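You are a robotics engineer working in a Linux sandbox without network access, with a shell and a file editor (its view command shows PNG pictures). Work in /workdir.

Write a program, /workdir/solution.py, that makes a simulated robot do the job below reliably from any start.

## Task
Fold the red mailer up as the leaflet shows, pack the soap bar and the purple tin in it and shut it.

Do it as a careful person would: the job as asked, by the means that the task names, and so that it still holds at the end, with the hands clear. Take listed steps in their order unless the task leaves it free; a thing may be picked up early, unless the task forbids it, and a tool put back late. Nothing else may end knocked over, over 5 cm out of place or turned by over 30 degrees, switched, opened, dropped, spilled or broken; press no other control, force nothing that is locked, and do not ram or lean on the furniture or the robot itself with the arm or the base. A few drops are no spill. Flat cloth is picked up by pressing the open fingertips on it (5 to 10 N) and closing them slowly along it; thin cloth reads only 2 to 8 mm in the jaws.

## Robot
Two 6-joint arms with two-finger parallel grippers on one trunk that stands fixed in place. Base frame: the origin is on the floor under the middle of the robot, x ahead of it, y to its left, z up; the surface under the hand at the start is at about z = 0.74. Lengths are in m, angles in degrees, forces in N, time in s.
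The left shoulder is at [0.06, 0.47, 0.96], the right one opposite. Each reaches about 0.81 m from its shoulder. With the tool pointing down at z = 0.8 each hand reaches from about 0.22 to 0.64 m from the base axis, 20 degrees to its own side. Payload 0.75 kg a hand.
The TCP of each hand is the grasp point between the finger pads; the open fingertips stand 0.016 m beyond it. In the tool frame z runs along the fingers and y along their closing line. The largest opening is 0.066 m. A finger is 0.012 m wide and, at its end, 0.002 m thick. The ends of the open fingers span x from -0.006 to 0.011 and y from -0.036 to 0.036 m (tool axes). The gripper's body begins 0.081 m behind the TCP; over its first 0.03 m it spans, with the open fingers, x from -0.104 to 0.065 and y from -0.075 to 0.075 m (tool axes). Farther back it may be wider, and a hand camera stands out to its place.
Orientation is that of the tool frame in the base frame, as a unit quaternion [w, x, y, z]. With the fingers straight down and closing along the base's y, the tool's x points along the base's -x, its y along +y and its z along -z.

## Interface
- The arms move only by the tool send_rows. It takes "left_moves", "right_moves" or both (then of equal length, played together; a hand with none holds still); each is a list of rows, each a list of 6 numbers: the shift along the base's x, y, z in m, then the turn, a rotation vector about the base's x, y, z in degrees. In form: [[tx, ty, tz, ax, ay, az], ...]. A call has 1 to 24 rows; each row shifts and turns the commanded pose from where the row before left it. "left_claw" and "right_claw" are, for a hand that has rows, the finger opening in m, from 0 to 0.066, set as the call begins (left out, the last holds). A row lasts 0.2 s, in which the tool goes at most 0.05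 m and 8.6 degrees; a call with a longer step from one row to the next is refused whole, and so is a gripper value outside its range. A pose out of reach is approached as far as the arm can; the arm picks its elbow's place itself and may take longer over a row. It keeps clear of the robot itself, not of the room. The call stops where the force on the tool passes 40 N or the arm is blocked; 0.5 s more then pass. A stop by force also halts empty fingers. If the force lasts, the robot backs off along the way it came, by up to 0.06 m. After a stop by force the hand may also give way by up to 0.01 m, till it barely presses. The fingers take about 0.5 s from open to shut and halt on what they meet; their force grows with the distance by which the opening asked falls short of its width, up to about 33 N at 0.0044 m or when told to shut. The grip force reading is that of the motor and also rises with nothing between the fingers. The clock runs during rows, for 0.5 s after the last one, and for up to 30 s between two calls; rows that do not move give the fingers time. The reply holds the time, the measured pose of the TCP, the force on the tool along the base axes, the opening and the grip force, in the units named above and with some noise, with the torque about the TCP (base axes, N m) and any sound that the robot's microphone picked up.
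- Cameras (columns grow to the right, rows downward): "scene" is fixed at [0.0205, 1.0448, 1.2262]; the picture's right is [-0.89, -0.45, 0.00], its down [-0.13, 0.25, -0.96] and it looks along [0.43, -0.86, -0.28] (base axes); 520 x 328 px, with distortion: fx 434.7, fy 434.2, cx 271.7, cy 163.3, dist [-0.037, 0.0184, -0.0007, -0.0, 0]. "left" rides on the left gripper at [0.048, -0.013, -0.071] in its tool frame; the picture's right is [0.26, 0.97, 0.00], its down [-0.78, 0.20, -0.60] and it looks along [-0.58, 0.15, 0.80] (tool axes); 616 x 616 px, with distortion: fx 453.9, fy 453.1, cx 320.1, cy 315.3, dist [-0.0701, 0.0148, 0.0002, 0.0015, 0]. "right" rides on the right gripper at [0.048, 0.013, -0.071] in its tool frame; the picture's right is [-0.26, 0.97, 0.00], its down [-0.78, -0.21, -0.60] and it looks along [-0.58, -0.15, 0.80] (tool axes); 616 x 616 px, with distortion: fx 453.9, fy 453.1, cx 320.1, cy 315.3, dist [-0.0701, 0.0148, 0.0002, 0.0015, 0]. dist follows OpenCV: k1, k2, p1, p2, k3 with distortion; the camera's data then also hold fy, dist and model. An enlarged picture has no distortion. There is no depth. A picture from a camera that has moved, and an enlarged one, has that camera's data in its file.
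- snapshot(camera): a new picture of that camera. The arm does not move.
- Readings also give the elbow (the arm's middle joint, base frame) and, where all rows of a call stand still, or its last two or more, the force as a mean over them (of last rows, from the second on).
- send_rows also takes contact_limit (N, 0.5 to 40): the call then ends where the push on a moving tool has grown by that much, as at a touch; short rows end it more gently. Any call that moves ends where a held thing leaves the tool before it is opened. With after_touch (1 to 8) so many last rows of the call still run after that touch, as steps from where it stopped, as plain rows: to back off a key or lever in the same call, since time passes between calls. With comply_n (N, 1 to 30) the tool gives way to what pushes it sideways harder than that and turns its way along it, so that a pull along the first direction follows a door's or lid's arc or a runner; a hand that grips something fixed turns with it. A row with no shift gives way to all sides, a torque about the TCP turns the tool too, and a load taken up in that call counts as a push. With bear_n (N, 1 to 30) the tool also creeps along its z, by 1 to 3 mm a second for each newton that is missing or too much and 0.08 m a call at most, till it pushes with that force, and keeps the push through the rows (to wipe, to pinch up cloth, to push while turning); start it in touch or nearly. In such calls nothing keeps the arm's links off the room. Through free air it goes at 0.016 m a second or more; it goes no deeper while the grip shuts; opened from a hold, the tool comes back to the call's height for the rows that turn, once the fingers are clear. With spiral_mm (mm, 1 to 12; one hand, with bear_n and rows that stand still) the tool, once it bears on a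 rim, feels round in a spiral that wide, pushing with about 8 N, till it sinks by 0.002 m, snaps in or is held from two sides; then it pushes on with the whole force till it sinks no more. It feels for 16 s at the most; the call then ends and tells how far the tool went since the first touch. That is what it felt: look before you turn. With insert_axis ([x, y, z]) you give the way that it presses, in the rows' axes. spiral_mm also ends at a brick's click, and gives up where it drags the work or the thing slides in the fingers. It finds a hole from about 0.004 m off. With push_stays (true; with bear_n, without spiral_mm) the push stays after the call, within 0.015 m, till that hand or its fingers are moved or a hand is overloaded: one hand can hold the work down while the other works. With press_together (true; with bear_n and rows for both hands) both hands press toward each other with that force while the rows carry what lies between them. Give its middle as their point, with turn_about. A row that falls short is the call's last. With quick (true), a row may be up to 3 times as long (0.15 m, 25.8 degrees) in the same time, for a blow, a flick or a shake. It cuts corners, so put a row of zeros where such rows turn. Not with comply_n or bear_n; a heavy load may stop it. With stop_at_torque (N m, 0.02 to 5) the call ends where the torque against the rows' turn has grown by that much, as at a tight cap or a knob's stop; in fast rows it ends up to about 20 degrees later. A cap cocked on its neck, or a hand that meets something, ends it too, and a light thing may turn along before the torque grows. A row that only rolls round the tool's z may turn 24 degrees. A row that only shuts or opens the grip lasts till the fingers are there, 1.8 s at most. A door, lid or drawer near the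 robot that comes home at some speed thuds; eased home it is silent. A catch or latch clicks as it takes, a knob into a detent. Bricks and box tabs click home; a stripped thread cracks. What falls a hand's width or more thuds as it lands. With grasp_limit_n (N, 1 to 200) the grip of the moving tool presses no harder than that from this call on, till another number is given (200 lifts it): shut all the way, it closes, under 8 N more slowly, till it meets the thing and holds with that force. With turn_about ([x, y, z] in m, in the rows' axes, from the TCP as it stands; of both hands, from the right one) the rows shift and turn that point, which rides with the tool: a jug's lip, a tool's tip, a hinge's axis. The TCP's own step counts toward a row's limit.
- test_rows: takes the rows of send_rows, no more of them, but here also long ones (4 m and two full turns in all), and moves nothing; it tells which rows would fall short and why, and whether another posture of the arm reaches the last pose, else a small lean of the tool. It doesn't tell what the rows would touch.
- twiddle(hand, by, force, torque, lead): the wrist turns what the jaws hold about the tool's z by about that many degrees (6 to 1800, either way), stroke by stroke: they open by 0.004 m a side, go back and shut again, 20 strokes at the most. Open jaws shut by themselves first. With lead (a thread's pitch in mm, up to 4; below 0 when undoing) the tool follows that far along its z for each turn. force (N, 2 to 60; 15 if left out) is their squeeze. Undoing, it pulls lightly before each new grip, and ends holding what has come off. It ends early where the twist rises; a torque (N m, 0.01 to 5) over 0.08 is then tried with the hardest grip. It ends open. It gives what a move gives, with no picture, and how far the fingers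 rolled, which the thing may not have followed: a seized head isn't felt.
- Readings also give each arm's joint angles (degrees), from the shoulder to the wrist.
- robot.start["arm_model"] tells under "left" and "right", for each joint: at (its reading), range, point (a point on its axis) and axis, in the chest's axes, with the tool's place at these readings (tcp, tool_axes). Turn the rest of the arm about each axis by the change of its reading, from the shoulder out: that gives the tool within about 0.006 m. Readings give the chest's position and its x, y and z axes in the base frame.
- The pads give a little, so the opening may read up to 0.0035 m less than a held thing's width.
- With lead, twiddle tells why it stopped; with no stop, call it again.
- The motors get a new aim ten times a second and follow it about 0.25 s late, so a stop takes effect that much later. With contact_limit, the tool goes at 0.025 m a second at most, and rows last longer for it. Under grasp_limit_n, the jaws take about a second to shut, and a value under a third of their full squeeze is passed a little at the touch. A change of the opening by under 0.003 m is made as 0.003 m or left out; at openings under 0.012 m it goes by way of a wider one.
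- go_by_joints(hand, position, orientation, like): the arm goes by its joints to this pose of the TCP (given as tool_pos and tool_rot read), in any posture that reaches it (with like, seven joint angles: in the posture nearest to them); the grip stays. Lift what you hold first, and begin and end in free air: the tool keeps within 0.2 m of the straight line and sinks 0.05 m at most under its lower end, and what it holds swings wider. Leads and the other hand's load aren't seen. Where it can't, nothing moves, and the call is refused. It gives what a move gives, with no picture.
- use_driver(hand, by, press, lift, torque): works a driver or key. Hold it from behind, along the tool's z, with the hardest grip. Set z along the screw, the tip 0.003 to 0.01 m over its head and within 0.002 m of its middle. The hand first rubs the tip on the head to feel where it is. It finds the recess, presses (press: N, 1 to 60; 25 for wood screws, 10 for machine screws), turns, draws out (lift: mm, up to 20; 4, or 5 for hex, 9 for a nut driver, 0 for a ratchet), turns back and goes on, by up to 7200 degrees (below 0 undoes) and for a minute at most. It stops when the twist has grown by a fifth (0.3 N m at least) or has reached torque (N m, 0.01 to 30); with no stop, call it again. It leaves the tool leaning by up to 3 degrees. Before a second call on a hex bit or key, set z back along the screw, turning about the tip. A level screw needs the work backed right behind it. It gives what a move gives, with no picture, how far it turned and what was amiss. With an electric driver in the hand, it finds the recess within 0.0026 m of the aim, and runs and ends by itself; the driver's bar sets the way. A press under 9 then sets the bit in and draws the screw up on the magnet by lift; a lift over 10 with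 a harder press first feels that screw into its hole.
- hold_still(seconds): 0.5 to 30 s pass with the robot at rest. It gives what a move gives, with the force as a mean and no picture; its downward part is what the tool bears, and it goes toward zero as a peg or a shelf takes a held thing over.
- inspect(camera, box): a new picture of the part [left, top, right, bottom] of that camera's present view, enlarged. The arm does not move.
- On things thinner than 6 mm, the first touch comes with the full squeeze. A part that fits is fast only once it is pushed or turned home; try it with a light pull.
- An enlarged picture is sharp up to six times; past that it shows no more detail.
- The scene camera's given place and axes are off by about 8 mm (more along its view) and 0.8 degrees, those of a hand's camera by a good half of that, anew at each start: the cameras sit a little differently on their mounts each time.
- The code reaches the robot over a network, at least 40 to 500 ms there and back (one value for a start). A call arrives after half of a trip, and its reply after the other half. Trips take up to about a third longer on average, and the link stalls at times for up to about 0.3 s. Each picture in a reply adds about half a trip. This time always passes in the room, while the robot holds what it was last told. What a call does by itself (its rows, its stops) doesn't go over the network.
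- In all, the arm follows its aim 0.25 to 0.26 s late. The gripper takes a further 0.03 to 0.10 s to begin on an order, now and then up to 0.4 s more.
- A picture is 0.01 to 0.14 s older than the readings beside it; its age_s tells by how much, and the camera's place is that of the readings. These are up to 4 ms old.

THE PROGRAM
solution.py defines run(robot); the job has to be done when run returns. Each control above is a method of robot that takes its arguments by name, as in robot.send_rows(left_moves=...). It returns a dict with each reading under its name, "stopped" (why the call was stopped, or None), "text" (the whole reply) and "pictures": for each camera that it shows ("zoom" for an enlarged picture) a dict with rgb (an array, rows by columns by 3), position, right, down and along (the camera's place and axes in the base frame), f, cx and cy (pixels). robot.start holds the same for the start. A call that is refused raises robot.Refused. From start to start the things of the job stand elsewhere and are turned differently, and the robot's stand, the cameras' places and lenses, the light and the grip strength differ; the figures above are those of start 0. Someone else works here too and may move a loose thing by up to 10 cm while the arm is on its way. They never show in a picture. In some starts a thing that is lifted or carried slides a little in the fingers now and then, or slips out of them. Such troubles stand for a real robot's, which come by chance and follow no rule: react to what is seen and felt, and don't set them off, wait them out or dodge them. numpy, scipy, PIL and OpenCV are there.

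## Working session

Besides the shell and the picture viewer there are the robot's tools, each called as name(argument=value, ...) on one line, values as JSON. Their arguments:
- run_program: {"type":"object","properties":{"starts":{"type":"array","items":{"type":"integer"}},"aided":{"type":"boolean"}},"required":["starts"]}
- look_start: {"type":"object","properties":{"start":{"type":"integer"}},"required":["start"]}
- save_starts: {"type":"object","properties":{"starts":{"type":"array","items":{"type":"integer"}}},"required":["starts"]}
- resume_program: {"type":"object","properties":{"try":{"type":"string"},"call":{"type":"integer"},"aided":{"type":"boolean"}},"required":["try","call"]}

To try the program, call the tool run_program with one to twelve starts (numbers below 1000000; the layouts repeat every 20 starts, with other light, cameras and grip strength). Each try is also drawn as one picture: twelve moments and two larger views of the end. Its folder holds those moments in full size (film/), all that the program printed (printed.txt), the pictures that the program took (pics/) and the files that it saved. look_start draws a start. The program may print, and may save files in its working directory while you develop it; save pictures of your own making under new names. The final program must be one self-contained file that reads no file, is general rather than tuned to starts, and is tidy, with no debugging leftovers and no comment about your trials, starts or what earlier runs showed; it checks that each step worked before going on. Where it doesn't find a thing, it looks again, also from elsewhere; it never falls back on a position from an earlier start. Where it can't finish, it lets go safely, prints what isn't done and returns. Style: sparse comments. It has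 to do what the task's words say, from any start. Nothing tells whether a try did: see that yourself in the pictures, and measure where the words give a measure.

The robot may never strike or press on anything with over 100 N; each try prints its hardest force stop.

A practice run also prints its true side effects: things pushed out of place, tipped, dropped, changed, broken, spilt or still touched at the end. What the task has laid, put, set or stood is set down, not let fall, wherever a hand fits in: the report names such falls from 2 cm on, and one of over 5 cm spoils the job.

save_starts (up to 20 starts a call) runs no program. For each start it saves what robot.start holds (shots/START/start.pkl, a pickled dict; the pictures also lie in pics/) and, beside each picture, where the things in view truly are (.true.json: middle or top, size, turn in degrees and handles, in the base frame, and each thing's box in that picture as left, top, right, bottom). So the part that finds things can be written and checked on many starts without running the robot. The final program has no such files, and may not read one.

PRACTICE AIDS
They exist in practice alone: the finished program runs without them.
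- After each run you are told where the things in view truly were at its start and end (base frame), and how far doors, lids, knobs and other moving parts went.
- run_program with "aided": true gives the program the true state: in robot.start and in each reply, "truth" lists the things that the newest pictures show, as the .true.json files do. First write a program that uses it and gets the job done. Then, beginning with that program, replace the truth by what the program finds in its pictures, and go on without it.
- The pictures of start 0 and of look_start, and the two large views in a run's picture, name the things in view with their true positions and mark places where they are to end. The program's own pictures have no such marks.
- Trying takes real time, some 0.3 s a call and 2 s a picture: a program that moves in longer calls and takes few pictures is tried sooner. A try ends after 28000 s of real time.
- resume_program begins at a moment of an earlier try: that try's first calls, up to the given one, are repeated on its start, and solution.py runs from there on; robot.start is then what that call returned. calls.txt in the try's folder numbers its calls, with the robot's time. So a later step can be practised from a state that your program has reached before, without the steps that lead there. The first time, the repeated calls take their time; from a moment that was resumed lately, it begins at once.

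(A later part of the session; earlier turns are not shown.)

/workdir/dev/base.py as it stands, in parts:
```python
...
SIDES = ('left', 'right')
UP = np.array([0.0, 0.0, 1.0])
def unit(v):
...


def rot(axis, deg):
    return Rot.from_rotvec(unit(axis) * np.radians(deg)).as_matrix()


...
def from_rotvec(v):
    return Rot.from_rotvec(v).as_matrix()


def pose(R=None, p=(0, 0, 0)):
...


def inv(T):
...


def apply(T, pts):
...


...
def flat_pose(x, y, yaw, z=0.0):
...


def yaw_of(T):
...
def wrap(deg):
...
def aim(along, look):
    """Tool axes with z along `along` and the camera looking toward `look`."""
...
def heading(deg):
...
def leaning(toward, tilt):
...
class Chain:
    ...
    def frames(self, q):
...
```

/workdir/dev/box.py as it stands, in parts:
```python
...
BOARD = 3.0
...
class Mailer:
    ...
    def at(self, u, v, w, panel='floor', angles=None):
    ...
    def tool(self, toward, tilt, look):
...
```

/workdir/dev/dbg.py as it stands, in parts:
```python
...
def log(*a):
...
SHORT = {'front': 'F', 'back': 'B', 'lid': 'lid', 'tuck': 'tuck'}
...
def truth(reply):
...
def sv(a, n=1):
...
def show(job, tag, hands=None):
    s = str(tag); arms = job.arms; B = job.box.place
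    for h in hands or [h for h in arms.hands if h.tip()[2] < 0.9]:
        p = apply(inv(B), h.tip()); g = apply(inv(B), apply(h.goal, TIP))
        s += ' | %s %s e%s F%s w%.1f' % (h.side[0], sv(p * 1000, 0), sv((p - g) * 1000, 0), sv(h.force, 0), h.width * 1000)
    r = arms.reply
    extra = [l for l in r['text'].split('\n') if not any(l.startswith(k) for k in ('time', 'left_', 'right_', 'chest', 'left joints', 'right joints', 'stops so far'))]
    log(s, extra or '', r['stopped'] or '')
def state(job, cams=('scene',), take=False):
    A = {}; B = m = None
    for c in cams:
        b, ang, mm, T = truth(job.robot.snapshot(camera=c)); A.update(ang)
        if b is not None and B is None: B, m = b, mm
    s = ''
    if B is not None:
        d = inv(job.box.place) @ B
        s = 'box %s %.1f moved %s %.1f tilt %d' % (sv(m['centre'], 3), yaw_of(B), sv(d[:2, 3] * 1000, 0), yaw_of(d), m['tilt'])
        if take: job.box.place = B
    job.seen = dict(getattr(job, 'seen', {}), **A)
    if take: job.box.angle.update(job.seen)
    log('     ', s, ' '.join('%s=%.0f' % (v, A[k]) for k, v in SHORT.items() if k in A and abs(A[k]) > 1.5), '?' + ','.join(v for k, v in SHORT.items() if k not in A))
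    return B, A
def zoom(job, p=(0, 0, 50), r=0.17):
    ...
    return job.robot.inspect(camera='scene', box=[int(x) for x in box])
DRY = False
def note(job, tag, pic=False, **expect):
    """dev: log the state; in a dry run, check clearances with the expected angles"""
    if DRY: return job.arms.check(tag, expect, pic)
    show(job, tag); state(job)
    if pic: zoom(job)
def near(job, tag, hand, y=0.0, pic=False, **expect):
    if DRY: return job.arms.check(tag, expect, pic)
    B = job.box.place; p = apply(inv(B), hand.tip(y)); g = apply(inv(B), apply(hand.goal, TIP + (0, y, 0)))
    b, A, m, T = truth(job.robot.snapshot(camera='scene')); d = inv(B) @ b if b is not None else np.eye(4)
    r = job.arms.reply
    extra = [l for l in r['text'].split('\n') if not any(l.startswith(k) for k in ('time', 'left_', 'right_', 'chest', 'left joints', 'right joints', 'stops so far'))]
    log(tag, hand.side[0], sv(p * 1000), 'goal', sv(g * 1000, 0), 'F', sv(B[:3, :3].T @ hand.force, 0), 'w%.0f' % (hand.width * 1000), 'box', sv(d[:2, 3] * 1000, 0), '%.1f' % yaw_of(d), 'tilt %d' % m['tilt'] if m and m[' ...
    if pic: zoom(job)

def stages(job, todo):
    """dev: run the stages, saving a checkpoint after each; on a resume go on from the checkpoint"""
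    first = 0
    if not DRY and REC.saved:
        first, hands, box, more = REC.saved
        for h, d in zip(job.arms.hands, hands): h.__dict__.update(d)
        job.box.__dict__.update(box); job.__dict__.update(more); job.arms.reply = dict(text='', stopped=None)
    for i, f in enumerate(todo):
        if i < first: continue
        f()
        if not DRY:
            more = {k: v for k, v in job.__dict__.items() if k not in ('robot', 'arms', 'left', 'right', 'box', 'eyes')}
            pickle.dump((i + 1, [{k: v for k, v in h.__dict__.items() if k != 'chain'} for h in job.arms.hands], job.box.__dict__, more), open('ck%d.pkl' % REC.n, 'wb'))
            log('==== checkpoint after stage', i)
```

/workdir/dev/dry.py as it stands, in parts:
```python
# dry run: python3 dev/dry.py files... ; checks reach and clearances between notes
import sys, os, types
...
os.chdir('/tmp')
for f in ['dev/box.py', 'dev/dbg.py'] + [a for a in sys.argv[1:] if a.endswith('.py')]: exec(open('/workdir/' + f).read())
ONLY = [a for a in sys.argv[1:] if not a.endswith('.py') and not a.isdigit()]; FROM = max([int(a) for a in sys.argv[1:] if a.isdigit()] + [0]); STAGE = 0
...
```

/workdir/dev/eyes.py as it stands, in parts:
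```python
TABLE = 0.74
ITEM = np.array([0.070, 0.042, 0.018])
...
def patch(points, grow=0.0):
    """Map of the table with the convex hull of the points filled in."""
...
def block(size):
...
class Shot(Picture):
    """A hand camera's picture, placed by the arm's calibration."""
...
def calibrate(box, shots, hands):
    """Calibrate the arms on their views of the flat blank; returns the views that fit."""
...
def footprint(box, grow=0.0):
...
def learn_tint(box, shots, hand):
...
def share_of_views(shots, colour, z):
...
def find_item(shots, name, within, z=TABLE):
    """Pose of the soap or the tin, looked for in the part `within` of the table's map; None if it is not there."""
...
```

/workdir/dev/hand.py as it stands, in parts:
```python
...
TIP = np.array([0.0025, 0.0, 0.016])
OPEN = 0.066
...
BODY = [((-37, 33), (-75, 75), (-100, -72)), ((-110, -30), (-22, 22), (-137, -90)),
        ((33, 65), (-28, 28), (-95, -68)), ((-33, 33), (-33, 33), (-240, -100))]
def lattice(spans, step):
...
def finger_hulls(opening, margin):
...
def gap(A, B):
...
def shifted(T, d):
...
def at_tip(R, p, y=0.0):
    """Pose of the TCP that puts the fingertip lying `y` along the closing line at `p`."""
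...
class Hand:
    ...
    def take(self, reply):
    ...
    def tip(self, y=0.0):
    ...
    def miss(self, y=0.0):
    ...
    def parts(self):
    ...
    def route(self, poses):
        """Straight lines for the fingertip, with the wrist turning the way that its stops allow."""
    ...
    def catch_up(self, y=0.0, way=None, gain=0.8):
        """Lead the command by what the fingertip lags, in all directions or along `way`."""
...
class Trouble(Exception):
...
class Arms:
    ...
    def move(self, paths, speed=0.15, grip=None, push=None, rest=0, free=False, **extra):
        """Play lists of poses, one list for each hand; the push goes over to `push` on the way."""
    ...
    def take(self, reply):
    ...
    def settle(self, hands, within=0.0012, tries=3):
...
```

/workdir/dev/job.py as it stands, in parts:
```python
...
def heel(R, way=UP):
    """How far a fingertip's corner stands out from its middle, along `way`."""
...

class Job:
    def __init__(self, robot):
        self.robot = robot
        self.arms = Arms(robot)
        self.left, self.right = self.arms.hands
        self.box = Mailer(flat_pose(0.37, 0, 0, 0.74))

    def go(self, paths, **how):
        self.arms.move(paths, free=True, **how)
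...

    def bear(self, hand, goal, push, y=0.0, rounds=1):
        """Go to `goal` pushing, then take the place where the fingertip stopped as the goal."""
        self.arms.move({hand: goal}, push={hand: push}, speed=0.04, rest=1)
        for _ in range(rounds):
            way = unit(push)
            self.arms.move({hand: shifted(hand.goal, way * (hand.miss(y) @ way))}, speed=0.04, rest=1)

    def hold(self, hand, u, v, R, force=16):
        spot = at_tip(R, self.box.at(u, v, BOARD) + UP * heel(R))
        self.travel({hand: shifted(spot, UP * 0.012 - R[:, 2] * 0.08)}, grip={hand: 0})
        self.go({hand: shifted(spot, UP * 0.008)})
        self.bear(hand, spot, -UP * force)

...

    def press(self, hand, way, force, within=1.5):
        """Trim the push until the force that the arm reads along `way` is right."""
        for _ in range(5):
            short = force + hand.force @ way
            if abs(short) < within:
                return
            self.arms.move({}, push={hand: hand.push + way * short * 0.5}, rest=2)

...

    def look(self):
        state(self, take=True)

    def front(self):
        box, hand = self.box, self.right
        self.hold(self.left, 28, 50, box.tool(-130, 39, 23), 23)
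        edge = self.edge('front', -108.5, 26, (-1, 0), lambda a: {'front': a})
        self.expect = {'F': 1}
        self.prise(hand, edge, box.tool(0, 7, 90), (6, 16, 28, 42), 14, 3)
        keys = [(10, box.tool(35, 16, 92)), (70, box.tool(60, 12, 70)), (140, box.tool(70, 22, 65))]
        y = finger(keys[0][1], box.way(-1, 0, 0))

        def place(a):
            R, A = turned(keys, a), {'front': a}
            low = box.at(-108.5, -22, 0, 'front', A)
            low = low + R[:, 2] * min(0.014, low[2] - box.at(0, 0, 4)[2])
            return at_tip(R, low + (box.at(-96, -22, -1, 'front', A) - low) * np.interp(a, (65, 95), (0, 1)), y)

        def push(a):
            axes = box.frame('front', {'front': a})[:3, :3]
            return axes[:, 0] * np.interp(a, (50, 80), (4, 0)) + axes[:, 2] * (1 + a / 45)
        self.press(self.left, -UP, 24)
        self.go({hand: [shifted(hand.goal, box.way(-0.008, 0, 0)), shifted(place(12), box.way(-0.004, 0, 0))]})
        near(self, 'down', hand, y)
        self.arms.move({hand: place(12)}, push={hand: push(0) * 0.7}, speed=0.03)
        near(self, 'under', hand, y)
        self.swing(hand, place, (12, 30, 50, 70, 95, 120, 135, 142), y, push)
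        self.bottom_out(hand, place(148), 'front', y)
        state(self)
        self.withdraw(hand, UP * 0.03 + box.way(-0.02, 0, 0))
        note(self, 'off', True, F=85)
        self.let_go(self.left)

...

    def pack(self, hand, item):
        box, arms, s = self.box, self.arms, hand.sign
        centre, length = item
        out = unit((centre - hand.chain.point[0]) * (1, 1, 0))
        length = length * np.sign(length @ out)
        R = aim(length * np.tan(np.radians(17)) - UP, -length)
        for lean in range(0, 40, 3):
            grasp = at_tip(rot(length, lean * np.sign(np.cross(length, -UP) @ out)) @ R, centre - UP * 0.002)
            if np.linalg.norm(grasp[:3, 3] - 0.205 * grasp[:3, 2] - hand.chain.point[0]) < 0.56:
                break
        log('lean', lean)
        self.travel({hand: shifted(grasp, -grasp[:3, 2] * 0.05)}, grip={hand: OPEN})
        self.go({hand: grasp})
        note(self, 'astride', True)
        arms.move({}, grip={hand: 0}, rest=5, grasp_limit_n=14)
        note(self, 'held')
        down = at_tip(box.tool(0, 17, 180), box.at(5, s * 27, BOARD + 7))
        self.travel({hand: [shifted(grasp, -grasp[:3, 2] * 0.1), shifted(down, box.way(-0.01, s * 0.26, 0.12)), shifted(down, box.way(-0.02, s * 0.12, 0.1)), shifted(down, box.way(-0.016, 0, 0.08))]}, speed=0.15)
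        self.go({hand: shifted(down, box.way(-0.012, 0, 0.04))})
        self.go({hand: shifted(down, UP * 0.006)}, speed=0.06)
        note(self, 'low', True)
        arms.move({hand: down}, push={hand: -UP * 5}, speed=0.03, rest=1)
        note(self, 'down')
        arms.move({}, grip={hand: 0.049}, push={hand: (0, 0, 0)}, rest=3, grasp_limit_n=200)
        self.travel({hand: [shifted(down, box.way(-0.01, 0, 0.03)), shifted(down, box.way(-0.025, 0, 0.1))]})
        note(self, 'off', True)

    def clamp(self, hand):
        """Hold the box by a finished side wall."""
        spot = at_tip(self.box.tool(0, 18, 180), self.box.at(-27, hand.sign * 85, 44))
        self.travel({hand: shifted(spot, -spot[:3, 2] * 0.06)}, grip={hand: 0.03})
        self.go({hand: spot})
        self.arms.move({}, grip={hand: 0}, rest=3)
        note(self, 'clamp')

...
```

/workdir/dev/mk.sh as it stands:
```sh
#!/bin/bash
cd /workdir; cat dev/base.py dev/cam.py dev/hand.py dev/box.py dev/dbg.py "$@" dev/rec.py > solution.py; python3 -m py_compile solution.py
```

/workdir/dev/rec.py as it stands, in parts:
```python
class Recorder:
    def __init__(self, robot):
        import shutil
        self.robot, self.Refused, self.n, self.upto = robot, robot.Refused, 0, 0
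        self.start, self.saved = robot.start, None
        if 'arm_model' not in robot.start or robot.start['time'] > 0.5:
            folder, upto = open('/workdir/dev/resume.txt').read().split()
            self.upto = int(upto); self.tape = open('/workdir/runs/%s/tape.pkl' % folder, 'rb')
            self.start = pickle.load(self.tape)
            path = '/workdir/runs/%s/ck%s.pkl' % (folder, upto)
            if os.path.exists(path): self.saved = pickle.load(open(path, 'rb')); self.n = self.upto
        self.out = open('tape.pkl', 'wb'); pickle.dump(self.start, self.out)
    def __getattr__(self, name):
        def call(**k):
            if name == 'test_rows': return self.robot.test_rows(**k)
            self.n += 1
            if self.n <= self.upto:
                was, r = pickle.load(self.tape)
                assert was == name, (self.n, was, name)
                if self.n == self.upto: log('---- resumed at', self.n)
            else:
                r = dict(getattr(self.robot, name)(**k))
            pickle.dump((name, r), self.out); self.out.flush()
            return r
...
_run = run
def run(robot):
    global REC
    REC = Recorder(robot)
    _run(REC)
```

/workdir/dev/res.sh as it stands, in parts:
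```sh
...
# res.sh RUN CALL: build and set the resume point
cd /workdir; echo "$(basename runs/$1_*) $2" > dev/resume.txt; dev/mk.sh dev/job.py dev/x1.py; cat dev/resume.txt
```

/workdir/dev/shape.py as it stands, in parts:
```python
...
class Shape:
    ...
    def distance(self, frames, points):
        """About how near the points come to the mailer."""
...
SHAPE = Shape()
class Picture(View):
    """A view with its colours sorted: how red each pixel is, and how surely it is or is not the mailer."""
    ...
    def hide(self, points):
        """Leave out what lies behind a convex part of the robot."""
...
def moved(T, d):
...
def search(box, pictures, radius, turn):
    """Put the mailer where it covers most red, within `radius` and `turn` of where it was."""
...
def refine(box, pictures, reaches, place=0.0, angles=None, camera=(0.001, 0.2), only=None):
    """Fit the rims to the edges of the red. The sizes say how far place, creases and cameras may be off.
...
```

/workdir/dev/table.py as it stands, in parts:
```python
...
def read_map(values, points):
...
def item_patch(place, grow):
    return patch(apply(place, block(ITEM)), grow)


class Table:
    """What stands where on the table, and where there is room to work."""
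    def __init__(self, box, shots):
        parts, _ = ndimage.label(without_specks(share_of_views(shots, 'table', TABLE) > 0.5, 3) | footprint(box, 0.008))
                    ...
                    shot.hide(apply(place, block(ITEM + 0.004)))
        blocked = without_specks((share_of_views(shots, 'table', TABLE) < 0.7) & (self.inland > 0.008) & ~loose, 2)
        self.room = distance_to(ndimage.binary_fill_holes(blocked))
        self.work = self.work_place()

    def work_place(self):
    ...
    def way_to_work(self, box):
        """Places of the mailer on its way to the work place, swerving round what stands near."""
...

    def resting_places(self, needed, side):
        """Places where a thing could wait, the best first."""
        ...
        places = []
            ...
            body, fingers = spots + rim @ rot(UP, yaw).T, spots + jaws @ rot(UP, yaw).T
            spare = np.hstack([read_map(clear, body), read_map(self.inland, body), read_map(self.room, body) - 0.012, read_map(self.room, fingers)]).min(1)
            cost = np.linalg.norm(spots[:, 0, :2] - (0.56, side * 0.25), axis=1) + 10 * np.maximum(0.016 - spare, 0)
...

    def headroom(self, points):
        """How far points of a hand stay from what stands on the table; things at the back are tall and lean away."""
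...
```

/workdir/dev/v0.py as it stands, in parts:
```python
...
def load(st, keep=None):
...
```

```bash
cd /workdir && python3 - <<'EOF'
s = open('dev/job.py').read()
a, b = s.index('class Job:'), s.index('    def bear(self')
head = '''# Views of the flat blank for the left hand (mirrored for the right): fingertip, lean toward, tilt, look toward.
ROUND = [((0.30, 0.27, 1.00), -60, 0, -60), ((0.33, 0.22, 0.99), 0, 0, 10), ((0.40, 0.16, 0.84), -110, 35, 30),
         ((0.38, 0.20, 0.85), -90, 45, 0), ((0.30, 0.15, 0.83), 0, 8, -25), ((0.36, 0.19, 0.82), -80, 25, -75),
         ((0.38, 0.17, 0.87), 90, 15, -90), ((0.47, 0.17, 0.85), -90, 30, -140), ((0.45, 0.13, 0.85), 0, 18, -175),
         ((0.44, 0.17, 0.90), -90, 40, -150), ((0.40, 0.20, 0.92), -90, 0, -90), ((0.34, 0.25, 0.93), -90, 14, -75)]
PARKED = ROUND[-1]
# Spots on the blank, clear of its creases and slots, where a fingertip can slide it.
SPOTS = np.array([(a * u, b * v, BOARD) for u, v in ((0, 0), (28, 50), (28, 116), (25, 176), (81, 0), (81, 55)) for a in (1, -1) for b in (1, -1)]
                 + [(u, v, BOARD) for u in (135, 185, 237) for v in (-45, 0, 45)]) / 1000
SKIN = np.vstack([lattice(spans, 25) for spans in BODY])


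def stance(hand, tip, toward, tilt, look):
    s = hand.sign
    return at_tip(aim(leaning(s * toward, tilt), heading(s * look)), np.array(tip) * (1, s, 1))


def drawn_back(T, far):
    return shifted(T, -T[:3, 2] * far)


def grasp_pose(place, end, pitch, roll=0):
    """Pose with the fingers across a thing lying at `place`, leaning toward one of its ends."""
    length = place[:3, 0] * end
    return at_tip(rot(length, roll) @ aim(length * np.tan(np.radians(pitch)) - UP, -length), place[:3, 3] + UP * 0.007)


class Job:
    def __init__(self, robot):
        self.robot = robot
        self.arms = Arms(robot)
        self.left, self.right = self.arms.hands
        self.box = Mailer(flat_pose(0.37, 0, 0, TABLE))
        self.table = None
        self.packed = {}

    def go(self, paths, **how):
        self.arms.move(paths, free=True, **how)
        show(self, 'go', list(paths))
        self.arms.settle(list(paths))

    def travel(self, paths, **how):
        paths = {h: h.route(p if isinstance(p, list) else [p]) for h, p in paths.items()}
        self.arms.move(paths, free=True, **dict(dict(speed=0.22), **how))

    def other(self, hand):
        return self.right if hand is self.left else self.left

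    def park(self, *hands):
        away = [h for h in hands or self.arms.hands if np.abs(gap(h.goal, stance(h, *PARKED))).max() > 0.002]
        if away:
            self.travel({h: stance(h, *PARKED) for h in away}, grip={h: OPEN for h in away}, rest=1)

    def shots(self, *hands):
        shots = [Shot(self.robot.snapshot(camera=h.side)['pictures'][h.side], h) for h in hands or self.arms.hands]
        for shot in shots:
            for part in self.other(shot.hand).parts():
                shot.hide(part)
        keep(self, shots)
        return shots

    def survey(self):
        """Look at the flat blank from all round, calibrate both arms on it and map the table."""
        box, hands = self.box, self.arms.hands
        self.travel({h: pose(aim(-UP, heading(-h.sign * 45)), (0.3, h.sign * 0.33, 1.0)) for h in hands}, speed=0.15)
        for _ in range(3):
            shots = []
            for view in ROUND:
                self.travel({h: stance(h, *view) for h in hands}, rest=1)
                shots += self.shots()
            box.place = flat_pose(0.37, 0, 0, TABLE)
            search(box, shots[:2] + [Picture(self.robot.snapshot(camera='scene')['pictures']['scene'])], 0.2, 180)
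            good = calibrate(box, shots, hands)
            for h in hands:
                h.goal = h.chain.frames(h.q_goal + h.offset)[0]
                learn_tint(box, shots, h)
            log('good views', [sum(shot.hand is h for shot in good) for h in hands], self.left.offset, self.right.offset)
            if all(sum(shot.hand is h for shot in good) >= 6 for h in hands) and self.in_place(shots[-2:]):
                self.table = Table(box, shots)
                if all(place is not None for place in self.table.items.values()):
                    return
        raise Trouble('the mailer, the soap bar and the tin were not all found')

    def in_place(self, shots, within=0.006):
        """Whether the mailer is still about where it was last seen."""
        seen = Mailer(self.box.place)
        seen.angle.update(self.box.angle)
        _, share, count = refine(seen, shots, (16, 10, 6, 4), place=0.005)
        off = np.linalg.norm(seen.at(0, 90, 0) - self.box.at(0, 90, 0)), np.linalg.norm(seen.at(0, -90, 0) - self.box.at(0, -90, 0))
        log('in place? share %.2f n %d off %.1f' % (share, count, max(off) * 1000))
        return share > 0.35 and max(off) < within

    def look(self, *hands, **loose):
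        self.park(*hands)
        shots = self.shots(*hands)
        cheat(self, shots)

    def clearance(self, T, fingers=()):
        """How far the gripper at this pose stays from the mailer and from what stands on the table."""
        points = apply(T, np.vstack([SKIN, *fingers]))
        return min(SHAPE.distance(self.box.frames(), points), self.table.headroom(points), points[:len(SKIN), 2].min() - TABLE)

    def comfort(self, hand, grasp):
        """How well a grasp suits the arm and the room there is; below zero it will not do."""
        ease = hand.ease(grasp)
        if ease < 3:
            return -1.0
        room = min(self.clearance(T, finger_hulls(0.056, 0)) for T in (grasp, drawn_back(grasp, 0.05), drawn_back(grasp, 0.1)))
        return min((min(ease, hand.ease(drawn_back(grasp, 0.1))) - 3) / 20, (room - 0.003) / 0.025, 1.0)

    def best_grasp(self, place, hands, pitches):
        options = [(self.comfort(hand, grasp_pose(place, end, pitch, roll)), abs(roll) / 40 + abs(pitch - 17) / 30, hand, end, pitch, roll)
                   for hand in hands for end in (1, -1) for pitch in pitches for roll in range(-21, 22, 7)]
        options = [option for option in options if option[0] > 0]
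        log('grasp', len(options), options and max(options, key=lambda o: o[0] - o[1]))
        return max(options, key=lambda o: o[0] - o[1])[2:] if options else None

    def find(self, name):
        """Look for a thing that is not where it was, from one side of the table and then from further round."""
        for view in ROUND[:2] + [((0.42, 0.27, 0.98), 0, 15, 20), ((0.36, 0.27, 1.0), 0, 5, 170)]:
            self.travel({h: stance(h, *view) for h in self.arms.hands}, grip={h: OPEN for h in self.arms.hands}, rest=1)
            place = find_item(self.shots(), name, self.table.free(self.box))
            if place is not None:
                self.table.items[name] = place
                return self.park()
        raise Trouble('the %s was not found' % name)

    def pick(self, name, pitches):
        """Take a thing across its width; returns the hand and its pitch, or None where no such grasp fits."""
        arms, items = self.arms, self.table.items
        for _ in range(5):
            choice = self.best_grasp(items[name], arms.hands, pitches)
            if choice is None:
                return None
            hand, end, pitch, roll = choice
            self.park(self.other(hand))
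            above = drawn_back(grasp_pose(items[name], end, pitch, roll), 0.1)
            self.travel({hand: above}, grip={hand: OPEN})
            self.go({hand: drawn_back(above, -0.045)})
            seen = find_item(self.shots(hand), name, self.table.free(self.box) & item_patch(items[name], 0.04))
            checked(self, name, seen)
            if seen is None or np.linalg.norm(gap(items[name], seen)[:3]) > 0.012 or abs(seen[:3, 0] @ items[name][:3, 1]) > 0.2:
                self.travel({hand: above})
                if seen is None:
                    self.find(name)
                else:
                    items[name] = seen
                continue
            grasp, items[name] = grasp_pose(seen, end * np.sign(seen[:3, 0] @ items[name][:3, 0]), pitch, roll), seen
            arms.move({hand: drawn_back(grasp, 0.025)}, grip={hand: 0.058}, free=True)
            self.go({hand: grasp}, speed=0.06)
            note(self, 'astride', True)
            if hand.miss()[2] < 0.009:
                arms.move({}, grip={hand: 0}, rest=5, grasp_limit_n=14)
                self.travel({hand: drawn_back(grasp, 0.025)}, speed=0.08)
                note(self, 'held')
                if self.holds(hand):
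                    return hand, pitch
            arms.move({}, grip={hand: OPEN}, rest=2, grasp_limit_n=200)
            self.travel({hand: above})
        raise Trouble('the %s could not be picked up' % name)

    def holds(self, hand):
        return 0.037 < hand.width < 0.048

    def set_down(self, hand, down):
        """Lower the thing in the hand until it bears, let go of it and draw back."""
        self.go({hand: drawn_back(down, 0.03)})
        self.go({hand: shifted(down, UP * 0.006)}, speed=0.06)
        note(self, 'low', True)
        self.arms.move({hand: down}, push={hand: -UP * 5}, speed=0.03, rest=1)
        note(self, 'down')
        self.arms.move({}, grip={hand: 0.05}, push={hand: (0, 0, 0)}, rest=3, grasp_limit_n=200)
        self.travel({hand: drawn_back(down, 0.1)}, rest=1)
        note(self, 'off', True)

    def set_aside(self, name, needed):
        """Put a thing where it is out of the way and easy to take."""
        table = self.table
        taken = self.pick(name, (17, 5, 30, 42))
        if taken is None:
            raise Trouble('the %s is out of reach' % name)
        hand, pitch = taken
        others = [item_patch(place, 0.03) for other, place in table.items.items() if other != name and other not in self.packed]
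        for place in table.resting_places(np.any([needed] + others, 0), hand.sign):
            ease, end = max((min(self.comfort(hand, grasp_pose(place, end, p)) for p in {17, pitch}), end) for end in (1, -1))
            if ease > 0.3:
                break
        else:
            place, end = table.items[name], np.sign(table.items[name][:3, 0] @ hand.goal[:3, 2])
        down = grasp_pose(place, end, pitch)
        log('aside', name, sv(place[:3, 3], 3), yaw_of(place))
        self.travel({hand: [shifted(hand.goal, UP * 0.012), drawn_back(down, 0.038)]}, speed=0.15)
        self.set_down(hand, down)
        table.items[name] = place

    def make_room(self):
        needed = self.table.needed(self.box, self.table.way_to_work(self.box))
        for name, place in self.table.items.items():
            if (needed & item_patch(place, -0.004)).any():
                self.set_aside(name, needed)

    def slide(self):
        """One stroke of the flat blank toward the work place, under two fingertips."""
        box, arms = self.box, self.arms
        way = self.table.way_to_work(box)
        way = way[:1 + (len(way) - 1) // int(abs(wrap(yaw_of(way[-1]) - yaw_of(way[0]))) / 50 + 1)]
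        tracks = np.array([apply(place, SPOTS) for place in way])
        tools = {h: aim(leaning(-h.sign * 90, 20), heading(0)) for h in arms.hands}

        def strain(hand):
            stretch = np.linalg.norm(tracks - 0.22 * tools[hand][:, 2] - hand.chain.point[0], axis=2)
            return np.max([stretch - 0.53, 0.3 - tracks[..., 0], tracks[..., 0] - 0.48, 0.025 - read_map(self.table.inland, tracks), 0 * stretch], (0, 1))
        apart = (tracks[:, :, None, 1] - tracks[:, None, :, 1]).min(0)
        cost = strain(self.left)[:, None] + strain(self.right) + 3 * np.maximum(0.15 - apart, 0) + 0.05 * np.abs(apart - 0.22)
        chosen = dict(zip(arms.hands, np.unravel_index(cost.argmin(), cost.shape)))
        log('slide', [sv(SPOTS[k] * 1000, 0) for k in chosen.values()], 'cost %.3f' % cost.min(), sv(way[-1][:2, 3], 3), yaw_of(way[-1]))
        self.hold(self.left, *SPOTS[chosen[self.left], :2] * 1000, tools[self.left], 9)
        self.hold(self.right, *SPOTS[chosen[self.right], :2] * 1000, tools[self.right], 9, check=False)
        paths = {h: [shifted(h.goal, p - tracks[0, k]) for p in tracks[1:, k]] for h, k in chosen.items()}
        drag = {h: 3 * unit(tracks[-1, k] - tracks[-2, k] + 1e-9) - 9 * UP for h, k in chosen.items()}
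        arms.move(paths, push=drag, speed=0.06, rest=1)
        note(self, 'slid')
        for h in arms.hands:
            h.catch_up(way=unit(drag[h] * (1, 1, 0)))
        arms.move({h: h.goal for h in arms.hands}, rest=1)
        note(self, 'caught up')
        self.let_go(*arms.hands)
        box.place = way[-1]

'''
s = s[:a] + head + s[b:]
a, b = s.index('    def hold(self'), s.index('    def press(self')
s = s[:a] + '''    def hold(self, hand, u, v, R, force=16, check=True):
        """Pin the mailer down with shut fingers, while the other hand's camera watches that it has not been moved."""
        spot = at_tip(R, self.box.at(u, v, BOARD) + UP * heel(R))
        self.travel({hand: shifted(drawn_back(spot, 0.08), UP * 0.012)}, grip={hand: 0})
        if check:
            self.confirm(self.other(hand))
        self.go({hand: shifted(spot, UP * 0.008)})
        self.bear(hand, spot, -UP * force)
        if check:
            self.confirm(self.other(hand))

    def confirm(self, hand):
        if not self.in_place(self.shots(hand)):
            log('MOVED?')

    def let_go(self, *hands):
        for h in hands:
            h.trim = np.zeros(3)
        self.arms.move({h: shifted(h.goal, UP * 0.012) for h in hands}, push={h: (0, 0, 0) for h in hands}, speed=0.05)
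        self.travel({h: drawn_back(h.goal, 0.08) for h in hands})

''' + s[b:]
a, b = s.index('    def look(self):\n        state'), s.index('    def front(self')
s = s[:a] + s[b:]
a, b = s.index('    def pack(self'), s.index('    def clamp(self')
s = s[:a] + '''    def pack(self, name):
        box = self.box
        taken = self.pick(name, (17,))
        if taken is None:
            return self.set_aside(name, self.table.needed(box, [box.place]))
        hand, s = taken[0], taken[0].sign
        slot = -s if s in self.packed.values() else s
        down = at_tip(box.tool(0, 17, 180), box.at(5, slot * 27, BOARD + 7))
        lane = [at_tip(down[:3, :3], box.at(u, v, w)) for u, v, w in ((-5, s * 287, 130), (-15, s * 147, 110), (-11, slot * 27, 90))]
        self.travel({hand: [drawn_back(hand.goal, 0.075)] + lane}, speed=0.15)
        if not self.holds(hand):
            raise Trouble('the %s slipped out' % name)
        self.set_down(hand, down)
        self.arms.move({}, grip={hand: OPEN}, rest=1)
        self.shots(hand)
        self.packed[name] = slot

''' + s[b:]
open('dev/job.py', 'w').write(s)

s = open('dev/table.py').read()
s = s.replace("(share_of_views(shots, 'table', TABLE) < 0.7) & (self.inland > 0.008) & ~loose, 2)\n", "(share_of_views(shots, 'table', TABLE) < 0.7) & (self.inland > 0.008) & ~loose, 2)\n        parts, _ = ndimage.label(blocked)\n        blocked &= np.bincount(parts.ravel())[parts] > 30\n")
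s = s.replace("read_map(self.inland, body), read_map(self.room, body) - 0.012", "read_map(self.inland, body) - 0.012, read_map(self.room, body) - 0.012")
s = s.replace("    def resting_places(self", "    def free(self, box):\n        return (self.inland > 0.008) & (self.room > 0.008) & ~footprint(box, 0.004)\n\n    def resting_places(self")
s = s.replace("    return patch(apply(place, block(ITEM)), grow)", "    return patch(apply(place, block(ITEM + 2 * grow)))")
open('dev/table.py', 'w').write(s)

s = open('dev/dbg.py').read()
s = s.replace("""    show(job, tag); state(job)
    if pic: zoom(job)
""", """    show(job, tag)
    if LOUD: state(job)
    if pic and LOUD > 1: zoom(job)
""").replace("""    B = job.box.place; p = apply(inv(B), hand.tip(y)); g = apply(inv(B), apply(hand.goal, TIP + (0, y, 0)))
    b, A, m, T = truth(job.robot.snapshot(camera='scene')); d = inv(B) @ b if b is not None else np.eye(4)
""", """    B = job.box.place; p = apply(inv(B), hand.tip(y)); g = apply(inv(B), apply(hand.goal, TIP + (0, y, 0)))
    b, A, m, T = truth(job.robot.snapshot(camera='scene')) if LOUD else (None, {}, None, None); d = inv(B) @ job.G @ b if b is not None else np.eye(4)
""").replace("""r['stopped'] or '')
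    if pic: zoom(job)
""", """r['stopped'] or '')
    if pic and LOUD > 1: zoom(job)
""").replace("DRY = False\n", "DRY = False\nLOUD = 1\n").replace("""    A = {}; B = m = None
    for c in cams:""", """    if not LOUD: return
    A = {}; B = m = None
    for c in cams:""").replace("        if b is not None and B is None: B, m = b, mm", "        if b is not None and B is None: B, m = getattr(job, 'G', np.eye(4)) @ b, mm")
s += '''
KEPT = open('shots.pkl', 'wb')
def keep(job, shots):
    """dev: store the shots with what the program believed and the truth"""
    rs = REC.last[-len(shots):]
    T = {t['name']: t for r in rs for t in r.get('truth', [])}
    job.truth = list(T.values())
    pickle.dump(dict(n=REC.n, stage=getattr(job, 'stage', ''), place=job.box.place, angle=dict(job.box.angle), truth=job.truth, G=getattr(job, 'G', None),
        shots=[dict(side=s.hand.side, call=REC.n - len(shots) + 1 + i, T=s.T, open=np.packbits(s.open > 0), tint=getattr(s.hand, 'tint', None)) for i, s in enumerate(shots)]), KEPT); KEPT.flush()
def true_item(job, name):
    t = {t['name']: t for t in job.truth}.get(name)
    return t and job.G @ flat_pose(t['centre'][0], t['centre'][1], t['yaw'], t['centre'][2] - .009)
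def checked(job, name, seen):
    t = true_item(job, name); was = job.table.items[name]
    f = lambda P: 'none' if P is None else '%s %.0f' % (sv(P[:3, 3], 4), yaw_of(P))
    log('item', name, 'was', f(was), 'seen', f(seen), 'true', f(t))
def cheat(job, shots):
    B, A, m, T = truth(dict(truth=job.truth))
    if not hasattr(job, 'G'): job.G = job.box.place @ inv(B); log('gauge', sv((job.box.place - B)[:2, 3] * 1000), yaw_of(job.G))
    d = inv(job.box.place) @ job.G @ B
    job.box.place = job.G @ B; job.box.angle.update(A)
    log('LOOK', sv(job.box.place[:2, 3], 3), '%.1f' % yaw_of(job.box.place), 'moved', sv(d[:2, 3] * 1000), '%.1f' % yaw_of(d), ' '.join('%s=%.0f' % (v, A[k]) for k, v in SHORT.items() if k in A and abs(A[k]) > 1.5), '?' + ','.join(v for k, v in SHORT.items() if k not in A))
'''
open('dev/dbg.py', 'w').write(s)
s = open('dev/rec.py').read()
s = s.replace("self.start, self.saved = robot.start, None", "self.start, self.saved, self.last = robot.start, None, []")
s = s.replace("pickle.dump((name, r), self.out); self.out.flush()", "pickle.dump((name, r), self.out); self.out.flush(); self.last = self.last[-3:] + [r]")
s = s.replace("pickle.dump((name, r), self.out)", "pickle.dump((name, r if k.get('camera') in SIDES or 'pictures' not in r or r['time'] < 0 or self.keep_all else dict(r, pictures={})) if False else (name, r), self.out)") if False else s
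open('dev/rec.py', 'w').write(s)
open('dev/mk.sh', 'w').write('#!/bin/bash\ncd /workdir; cat dev/base.py dev/cam.py dev/hand.py dev/box.py dev/shape.py dev/eyes.py dev/table.py dev/dbg.py "$@" dev/rec.py > solution.py; python3 -m py_compile solution.py\n')
open('dev/x4.py', 'w').write('''
def run(robot):
    global JOB, LOUD
    LOUD = 0
    JOB = job = Job(robot); L, R = job.arms.hands
    job.survey(); job.look()
    log('work', sv(job.table.work[:2, 3], 3), {n: (sv(P[:2, 3], 3), round(yaw_of(P))) for n, P in job.table.items.items()})
    job.make_room(); job.look()
    for _ in range(5):
        off = gap(job.box.place, job.table.work)
        if np.linalg.norm(off[:3]) < .005 and abs(off[5]) < np.radians(2.5): break
        job.slide(); job.look()
    log('done')
''')
EOF
dev/mk.sh dev/job.py dev/x4.py; python3 - <<'EOF'
import pickle
s=pickle.load(open('/workdir/shots/2/start.pkl','rb'))
import json; print(open('/workdir/shots/2/pics/'+sorted(__import__('os').listdir('/workdir/shots/2/pics'))[-1]).read()[:900])
EOF
ls runs/049*/ ; ls runs/050_start2
```

```text
{"time_s": 0.0, "things": [{"name": "red mailer", "centre": [0.362, -0.052, 0.741], "size": [0.176, 0.108, 0.003], "yaw": -157.0, "tilt": 0, "foot_top_z": [0.74, 0.743], "box": [204, 192, 297, 224]}, {"name": "soap bar", "centre": [0.376, 0.127, 0.749], "size": [0.07, 0.042, 0.018], "yaw": -100.0, "tilt": 0, "foot_top_z": [0.74, 0.758], "box": [236, 173, 253, 187]}, {"name": "red mailer inside", "top": [0.364, -0.056, 0.743], "size": [0.132, 0.081], "yaw": -157.0}, {"name": "purple tin", "centre": [0.483, -0.405, 0.749], "size": [0.07, 0.042, 0.018], "yaw": -154.0, "tilt": 0, "foot_top_z": [0.74, 0.758], "box": [341, 261, 392, 295]}, {"name": "red mailer right lid wing", "centre": [0.336, -0.24, 0.741], "handles":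 [[0.324, -0.257, 0.741]], "moves": "turns", "axis": [-0.39, 0.92, 0.0], "pivot": [0.354, -0.23, 0.741], "now": 0.0, "shut_open": [90.0, 0.0], "box": [238, 231, 275, 254]}, {"na
calls.txt
ck821.pkl
ck876.pkl
film
film.png
log.txt
pics
printed.txt
solution.py
tape.pkl
calls.txt
film
film.png
log.txt
pics
printed.txt
solution.py
tape.pkl
views.pkl
```

```bash
cd /workdir && python3 - <<'EOF'
def sub(path, old, new):
    s = open(path).read(); assert old in s, (path, old); open(path, 'w').write(s.replace(old, new, 1))
sub('dev/base.py', "    return Rot.from_rotvec(unit(axis) * np.radians(deg)).as_matrix()", "    return from_rotvec(unit(axis) * np.radians(deg))")
sub('dev/base.py', "    return Rot.from_rotvec(v).as_matrix()", "    return cv2.Rodrigues(np.array(v, float))[0]")
sub('dev/dbg.py', "job.box.__dict__.update(box); job.__dict__.update(more);", "job.box.__dict__.update(box); job.__dict__.update(more); job.table = Table.__new__(Table); job.table.__dict__.update(more['table']);")
sub('dev/dbg.py', "not in ('robot', 'arms', 'left', 'right', 'box', 'eyes')}", "not in ('robot', 'arms', 'left', 'right', 'box')}; more['table'] = job.table.__dict__")
sub('dev/dry.py', "['dev/box.py', 'dev/dbg.py']", "['dev/box.py', 'dev/shape.py', 'dev/eyes.py', 'dev/table.py', 'dev/dbg.py']")
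EOF
cat > dev/x5.py <<'EOF'
def run(robot):
    global JOB
    import time
    JOB = job = Job(robot); L, R = job.arms.hands
    job.shots = lambda *a: []; job.in_place = lambda *a: True
    for st in STARTS:
        print('---- start', st)
        box, tb = pickle.load(open('/tmp/table%d.pkl' % st, 'rb'))
        job.box.place = box.place; job.table = tb
        globals()['find_item'] = lambda shots, name, within: tb.items[name]
        globals()['checked'] = lambda *a: None
        globals()['log'] = print
        job.holds = lambda h: True
        job.park(); job.arms.trace = []
        t = time.time(); job.make_room(); job.park(); note(job, 'parked'); print('t', time.time() - t)
        for _ in range(4):
            off = gap(job.box.place, job.table.work)
            if np.linalg.norm(off[:3]) < .005 and abs(off[5]) < np.radians(2.5): break
            job.slide(); job.park(); note(job, 'parked')
STARTS = (2, 18, 0, 8)
EOF
python3 dev/v6.py && python3 dev/dry.py dev/job.py dev/x5.py 2>&1 | cut -c1-220
```

```text
0 (0.367 -0.000) 1.8s edge (8 3 48 90)
2 (0.365 -0.000) 1.6s edge (59 54 4 136)
7 (0.363 0.036) 1.6s edge (12 8 144 94)
8 (0.367 -0.000) 1.5s edge (8 3 100 86)
18 (0.363 0.036) 1.4s edge (8 3 144 90)
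29 (0.361 -0.004) 1.7s edge (46 42 4 128)
---- start 2
grasp 50 (1.0, 0.0, <__main__.Hand object at 0x7f0de39bc830>, 1, 17, 0)
astride     | q [53, 46, 78, -13, 68, -40]
held        | q [54, 45, 76, -13, 71, -40]
aside soap bar (0.608 0.178 0.740) 0.0
low         | q [31, 58, 54, -11, 54, -144]
down        | q [31, 58, 54, -11, 53, -143]
off         | q [33, 44, 62, -11, 59, -143]
parked      | q [31, -1, 115, 14, 60, -50]
t 2.480487823486328
slide ['(-81 55 3)', '(135 -45 3)'] cost 0.001 (0.390 -0.021) -36.586000503298266
slid       l[F-1] r[lid-1]  | q [47, 38, 97, 26, 32, 27] [32, 45, 84, 25, 44, 15]
caught up  l[F+0] r[lid-1]  | q [47, 38, 97, 26, 32, 27] [32, 45, 84, 25, 44, 15]
parked      | q [31, -1, 115, 14, 60, -50] [31, -1, 115, 14, 60, -50]
slide ['(-28 116 3)', '(28 -116 3)'] cost 0.000 (0.365 -0.000) -7.0
slid       l[lFe-1 F+4] r[rBe+0 B-1]  | q [43, 33, 107, 31, 29, 17] [41, 36, 102, 29, 32, 17]
caught up  l[F+4 lFe+1] r[B-1 rBe+0]  | q [43, 33, 107, 31, 29, 17] [41, 36, 102, 29, 32, 17]
parked      | q [31, -1, 115, 14, 60, -50] [31, -1, 115, 14, 60, -50]
---- start 18
grasp 25 (np.float64(0.9284559834003449), 0.0, <__main__.Hand object at 0x7f0de3c53750>, 1, 17, 0)
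astride     | q [35, 45, 81, -12, 39, -144]
held        | q [35, 41, 83, -12, 41, -144]
aside purple tin (0.632 -0.218 0.740) 0.0
low         | q [26, 58, 53, -9, 54, -149]
down        | q [26, 59, 53, -9, 53, -149]
off         | q [28, 44, 62, -9, 59, -148]
parked      | q [31, -1, 115, 14, 60, -50]
t 2.419466495513916
slide ['(0 0 3)', '(237 45 3)'] cost 0.000 (0.404 0.059) -85.47436383123882
slid       r[tuck-1 lW+3]  | q [44, 44, 85, 23, 39, 28] [28, 41, 90, 27, 42, 9]
caught up   | q [44, 44, 85, 23, 39, 28] [28, 41, 90, 27, 42, 9]
parked      | q [31, -1, 115, 14, 60, -50] [31, -1, 115, 14, 60, -50]
slide ['(-28 50 3)', '(185 -45 3)'] cost 0.000 (0.377 0.054) -46.237181915619416
slid       r[lid-1] l[F+0]  | q [40, 38, 97, 27, 35, 19] [35, 47, 79, 23, 45, 19]
caught up  l[F+0] r[lid-1]  | q [40, 38, 97, 27, 35, 19] [35, 47, 79, 23, 45, 19]
parked      | q [31, -1, 115, 14, 60, -50] [31, -1, 115, 14, 60, -50]
slide ['(-28 116 3)', '(28 -116 3)'] cost 0.001 (0.363 0.036) -6.999999999999985
slid       l[lFe-1 F-1] r[rBe-1 B+4]  | q [40, 30, 114, 35, 27, 9] [45, 39, 96, 26, 34, 24]
caught up  l[F-1] r[B+4 rBe-1]  | q [40, 30, 114, 35, 27, 9] [45, 39, 96, 26, 34, 24]
parked      | q [31, -1, 115, 14, 60, -50] [31, -1, 115, 14, 60, -50]
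---- start 0
grasp 25 (np.float64(0.7588661017762739), 0.175, <__main__.Hand object at 0x7f0de39bc830>, -1, 17, 7)
astride     | q [26, 52, 68, 16, 48, 106]
held        | q [25, 48, 70, 16, 49, 106]
aside soap bar (0.592 0.218 0.740) 0.0
low         | q [28, 50, 69, -11, 46, -145]
down        | q [28, 51, 69, -11, 45, -145]
off         | q [30, 37, 76, -11, 53, -145]
parked      | q [31, -1, 115, 14, 60, -50]
t 2.06242299079895
slide ['(-28 50 3)', '(25 -176 3)'] cost 0.000 (0.367 -0.000) -6.999999999999993
slid       r[rI-1 rT-1 rBe+6] l[F-1 lFe-1]  | q [50, 39, 96, 24, 32, 31] [35, 31, 113, 35, 29, 5]
caught up  l[F-1 lFe-1] r[rBe+6]  | q [50, 39, 96, 24, 32, 31] [35, 31, 113, 35, 29, 5]
parked      | q [31, -1, 115, 14, 60, -50] [31, -1, 115, 14, 60, -50]
---- start 8
grasp 24 (np.float64(0.7370475586112999), 0.35, <__main__.Hand object at 0x7f0de39bc830>, -1, 17, 14)
astride     | q [19, 52, 68, 24, 50, 70]
held        | q [18, 49, 70, 24, 51, 70]
aside soap bar (0.608 0.250 0.740) 119.99999999999999
low         | q [18, 52, 65, 15, 51, 129]
down        | q [18, 53, 65, 15, 50, 129]
off         | q [15, 40, 70, 14, 58, 129]
grasp 25 (np.float64(0.9210891039067661), 0.175, <__main__.Hand object at 0x7f0de3c53750>, -1, 17, 7)
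astride     | q [29, 49, 74, -19, 46, -99]
held        | q [29, 45, 76, -18, 47, -99]
aside purple tin (0.608 -0.298 0.740) 29.999999999999996
low         | q [16, 47, 76, 6, 41, 162]
down        | q [16, 47, 76, 6, 40, 161]
off         | q [15, 33, 83, 6, 48, 162]
parked      | q [31, -1, 115, 14, 60, -50]
t 4.5666985511779785
slide ['(135 45 3)', '(-81 -55 3)'] cost 0.001 (0.372 0.011) 35.48916914848546
slid       l[lid-1 B-1] r[F-1]  | q [34, 43, 86, 25, 42, 17] [48, 35, 103, 28, 29, 26]
caught up  l[B-1 lid+1]  | q [34, 43, 86, 25, 42, 17] [48, 35, 103, 28, 29, 26]
parked      | q [31, -1, 115, 14, 60, -50] [31, -1, 115, 14, 60, -50]
slide ['(28 116 3)', '(-28 -116 3)'] cost 0.000 (0.367 -0.000) -7.000000000000014
slid       r[rFe-1 F-1] l[lBe-1 B-1]  | q [39, 39, 95, 27, 36, 18] [47, 32, 111, 32, 26, 19]
caught up  l[B-1] r[F-1 rFe+4]  | q [39, 39, 95, 27, 36, 18] [47, 32, 111, 32, 26, 19]
parked      | q [31, -1, 115, 14, 60, -50] [31, -1, 115, 14, 60, -50]
```

```bash
cd /workdir; dev/mk.sh dev/job.py dev/x4.py
```

```text
(no output)
```

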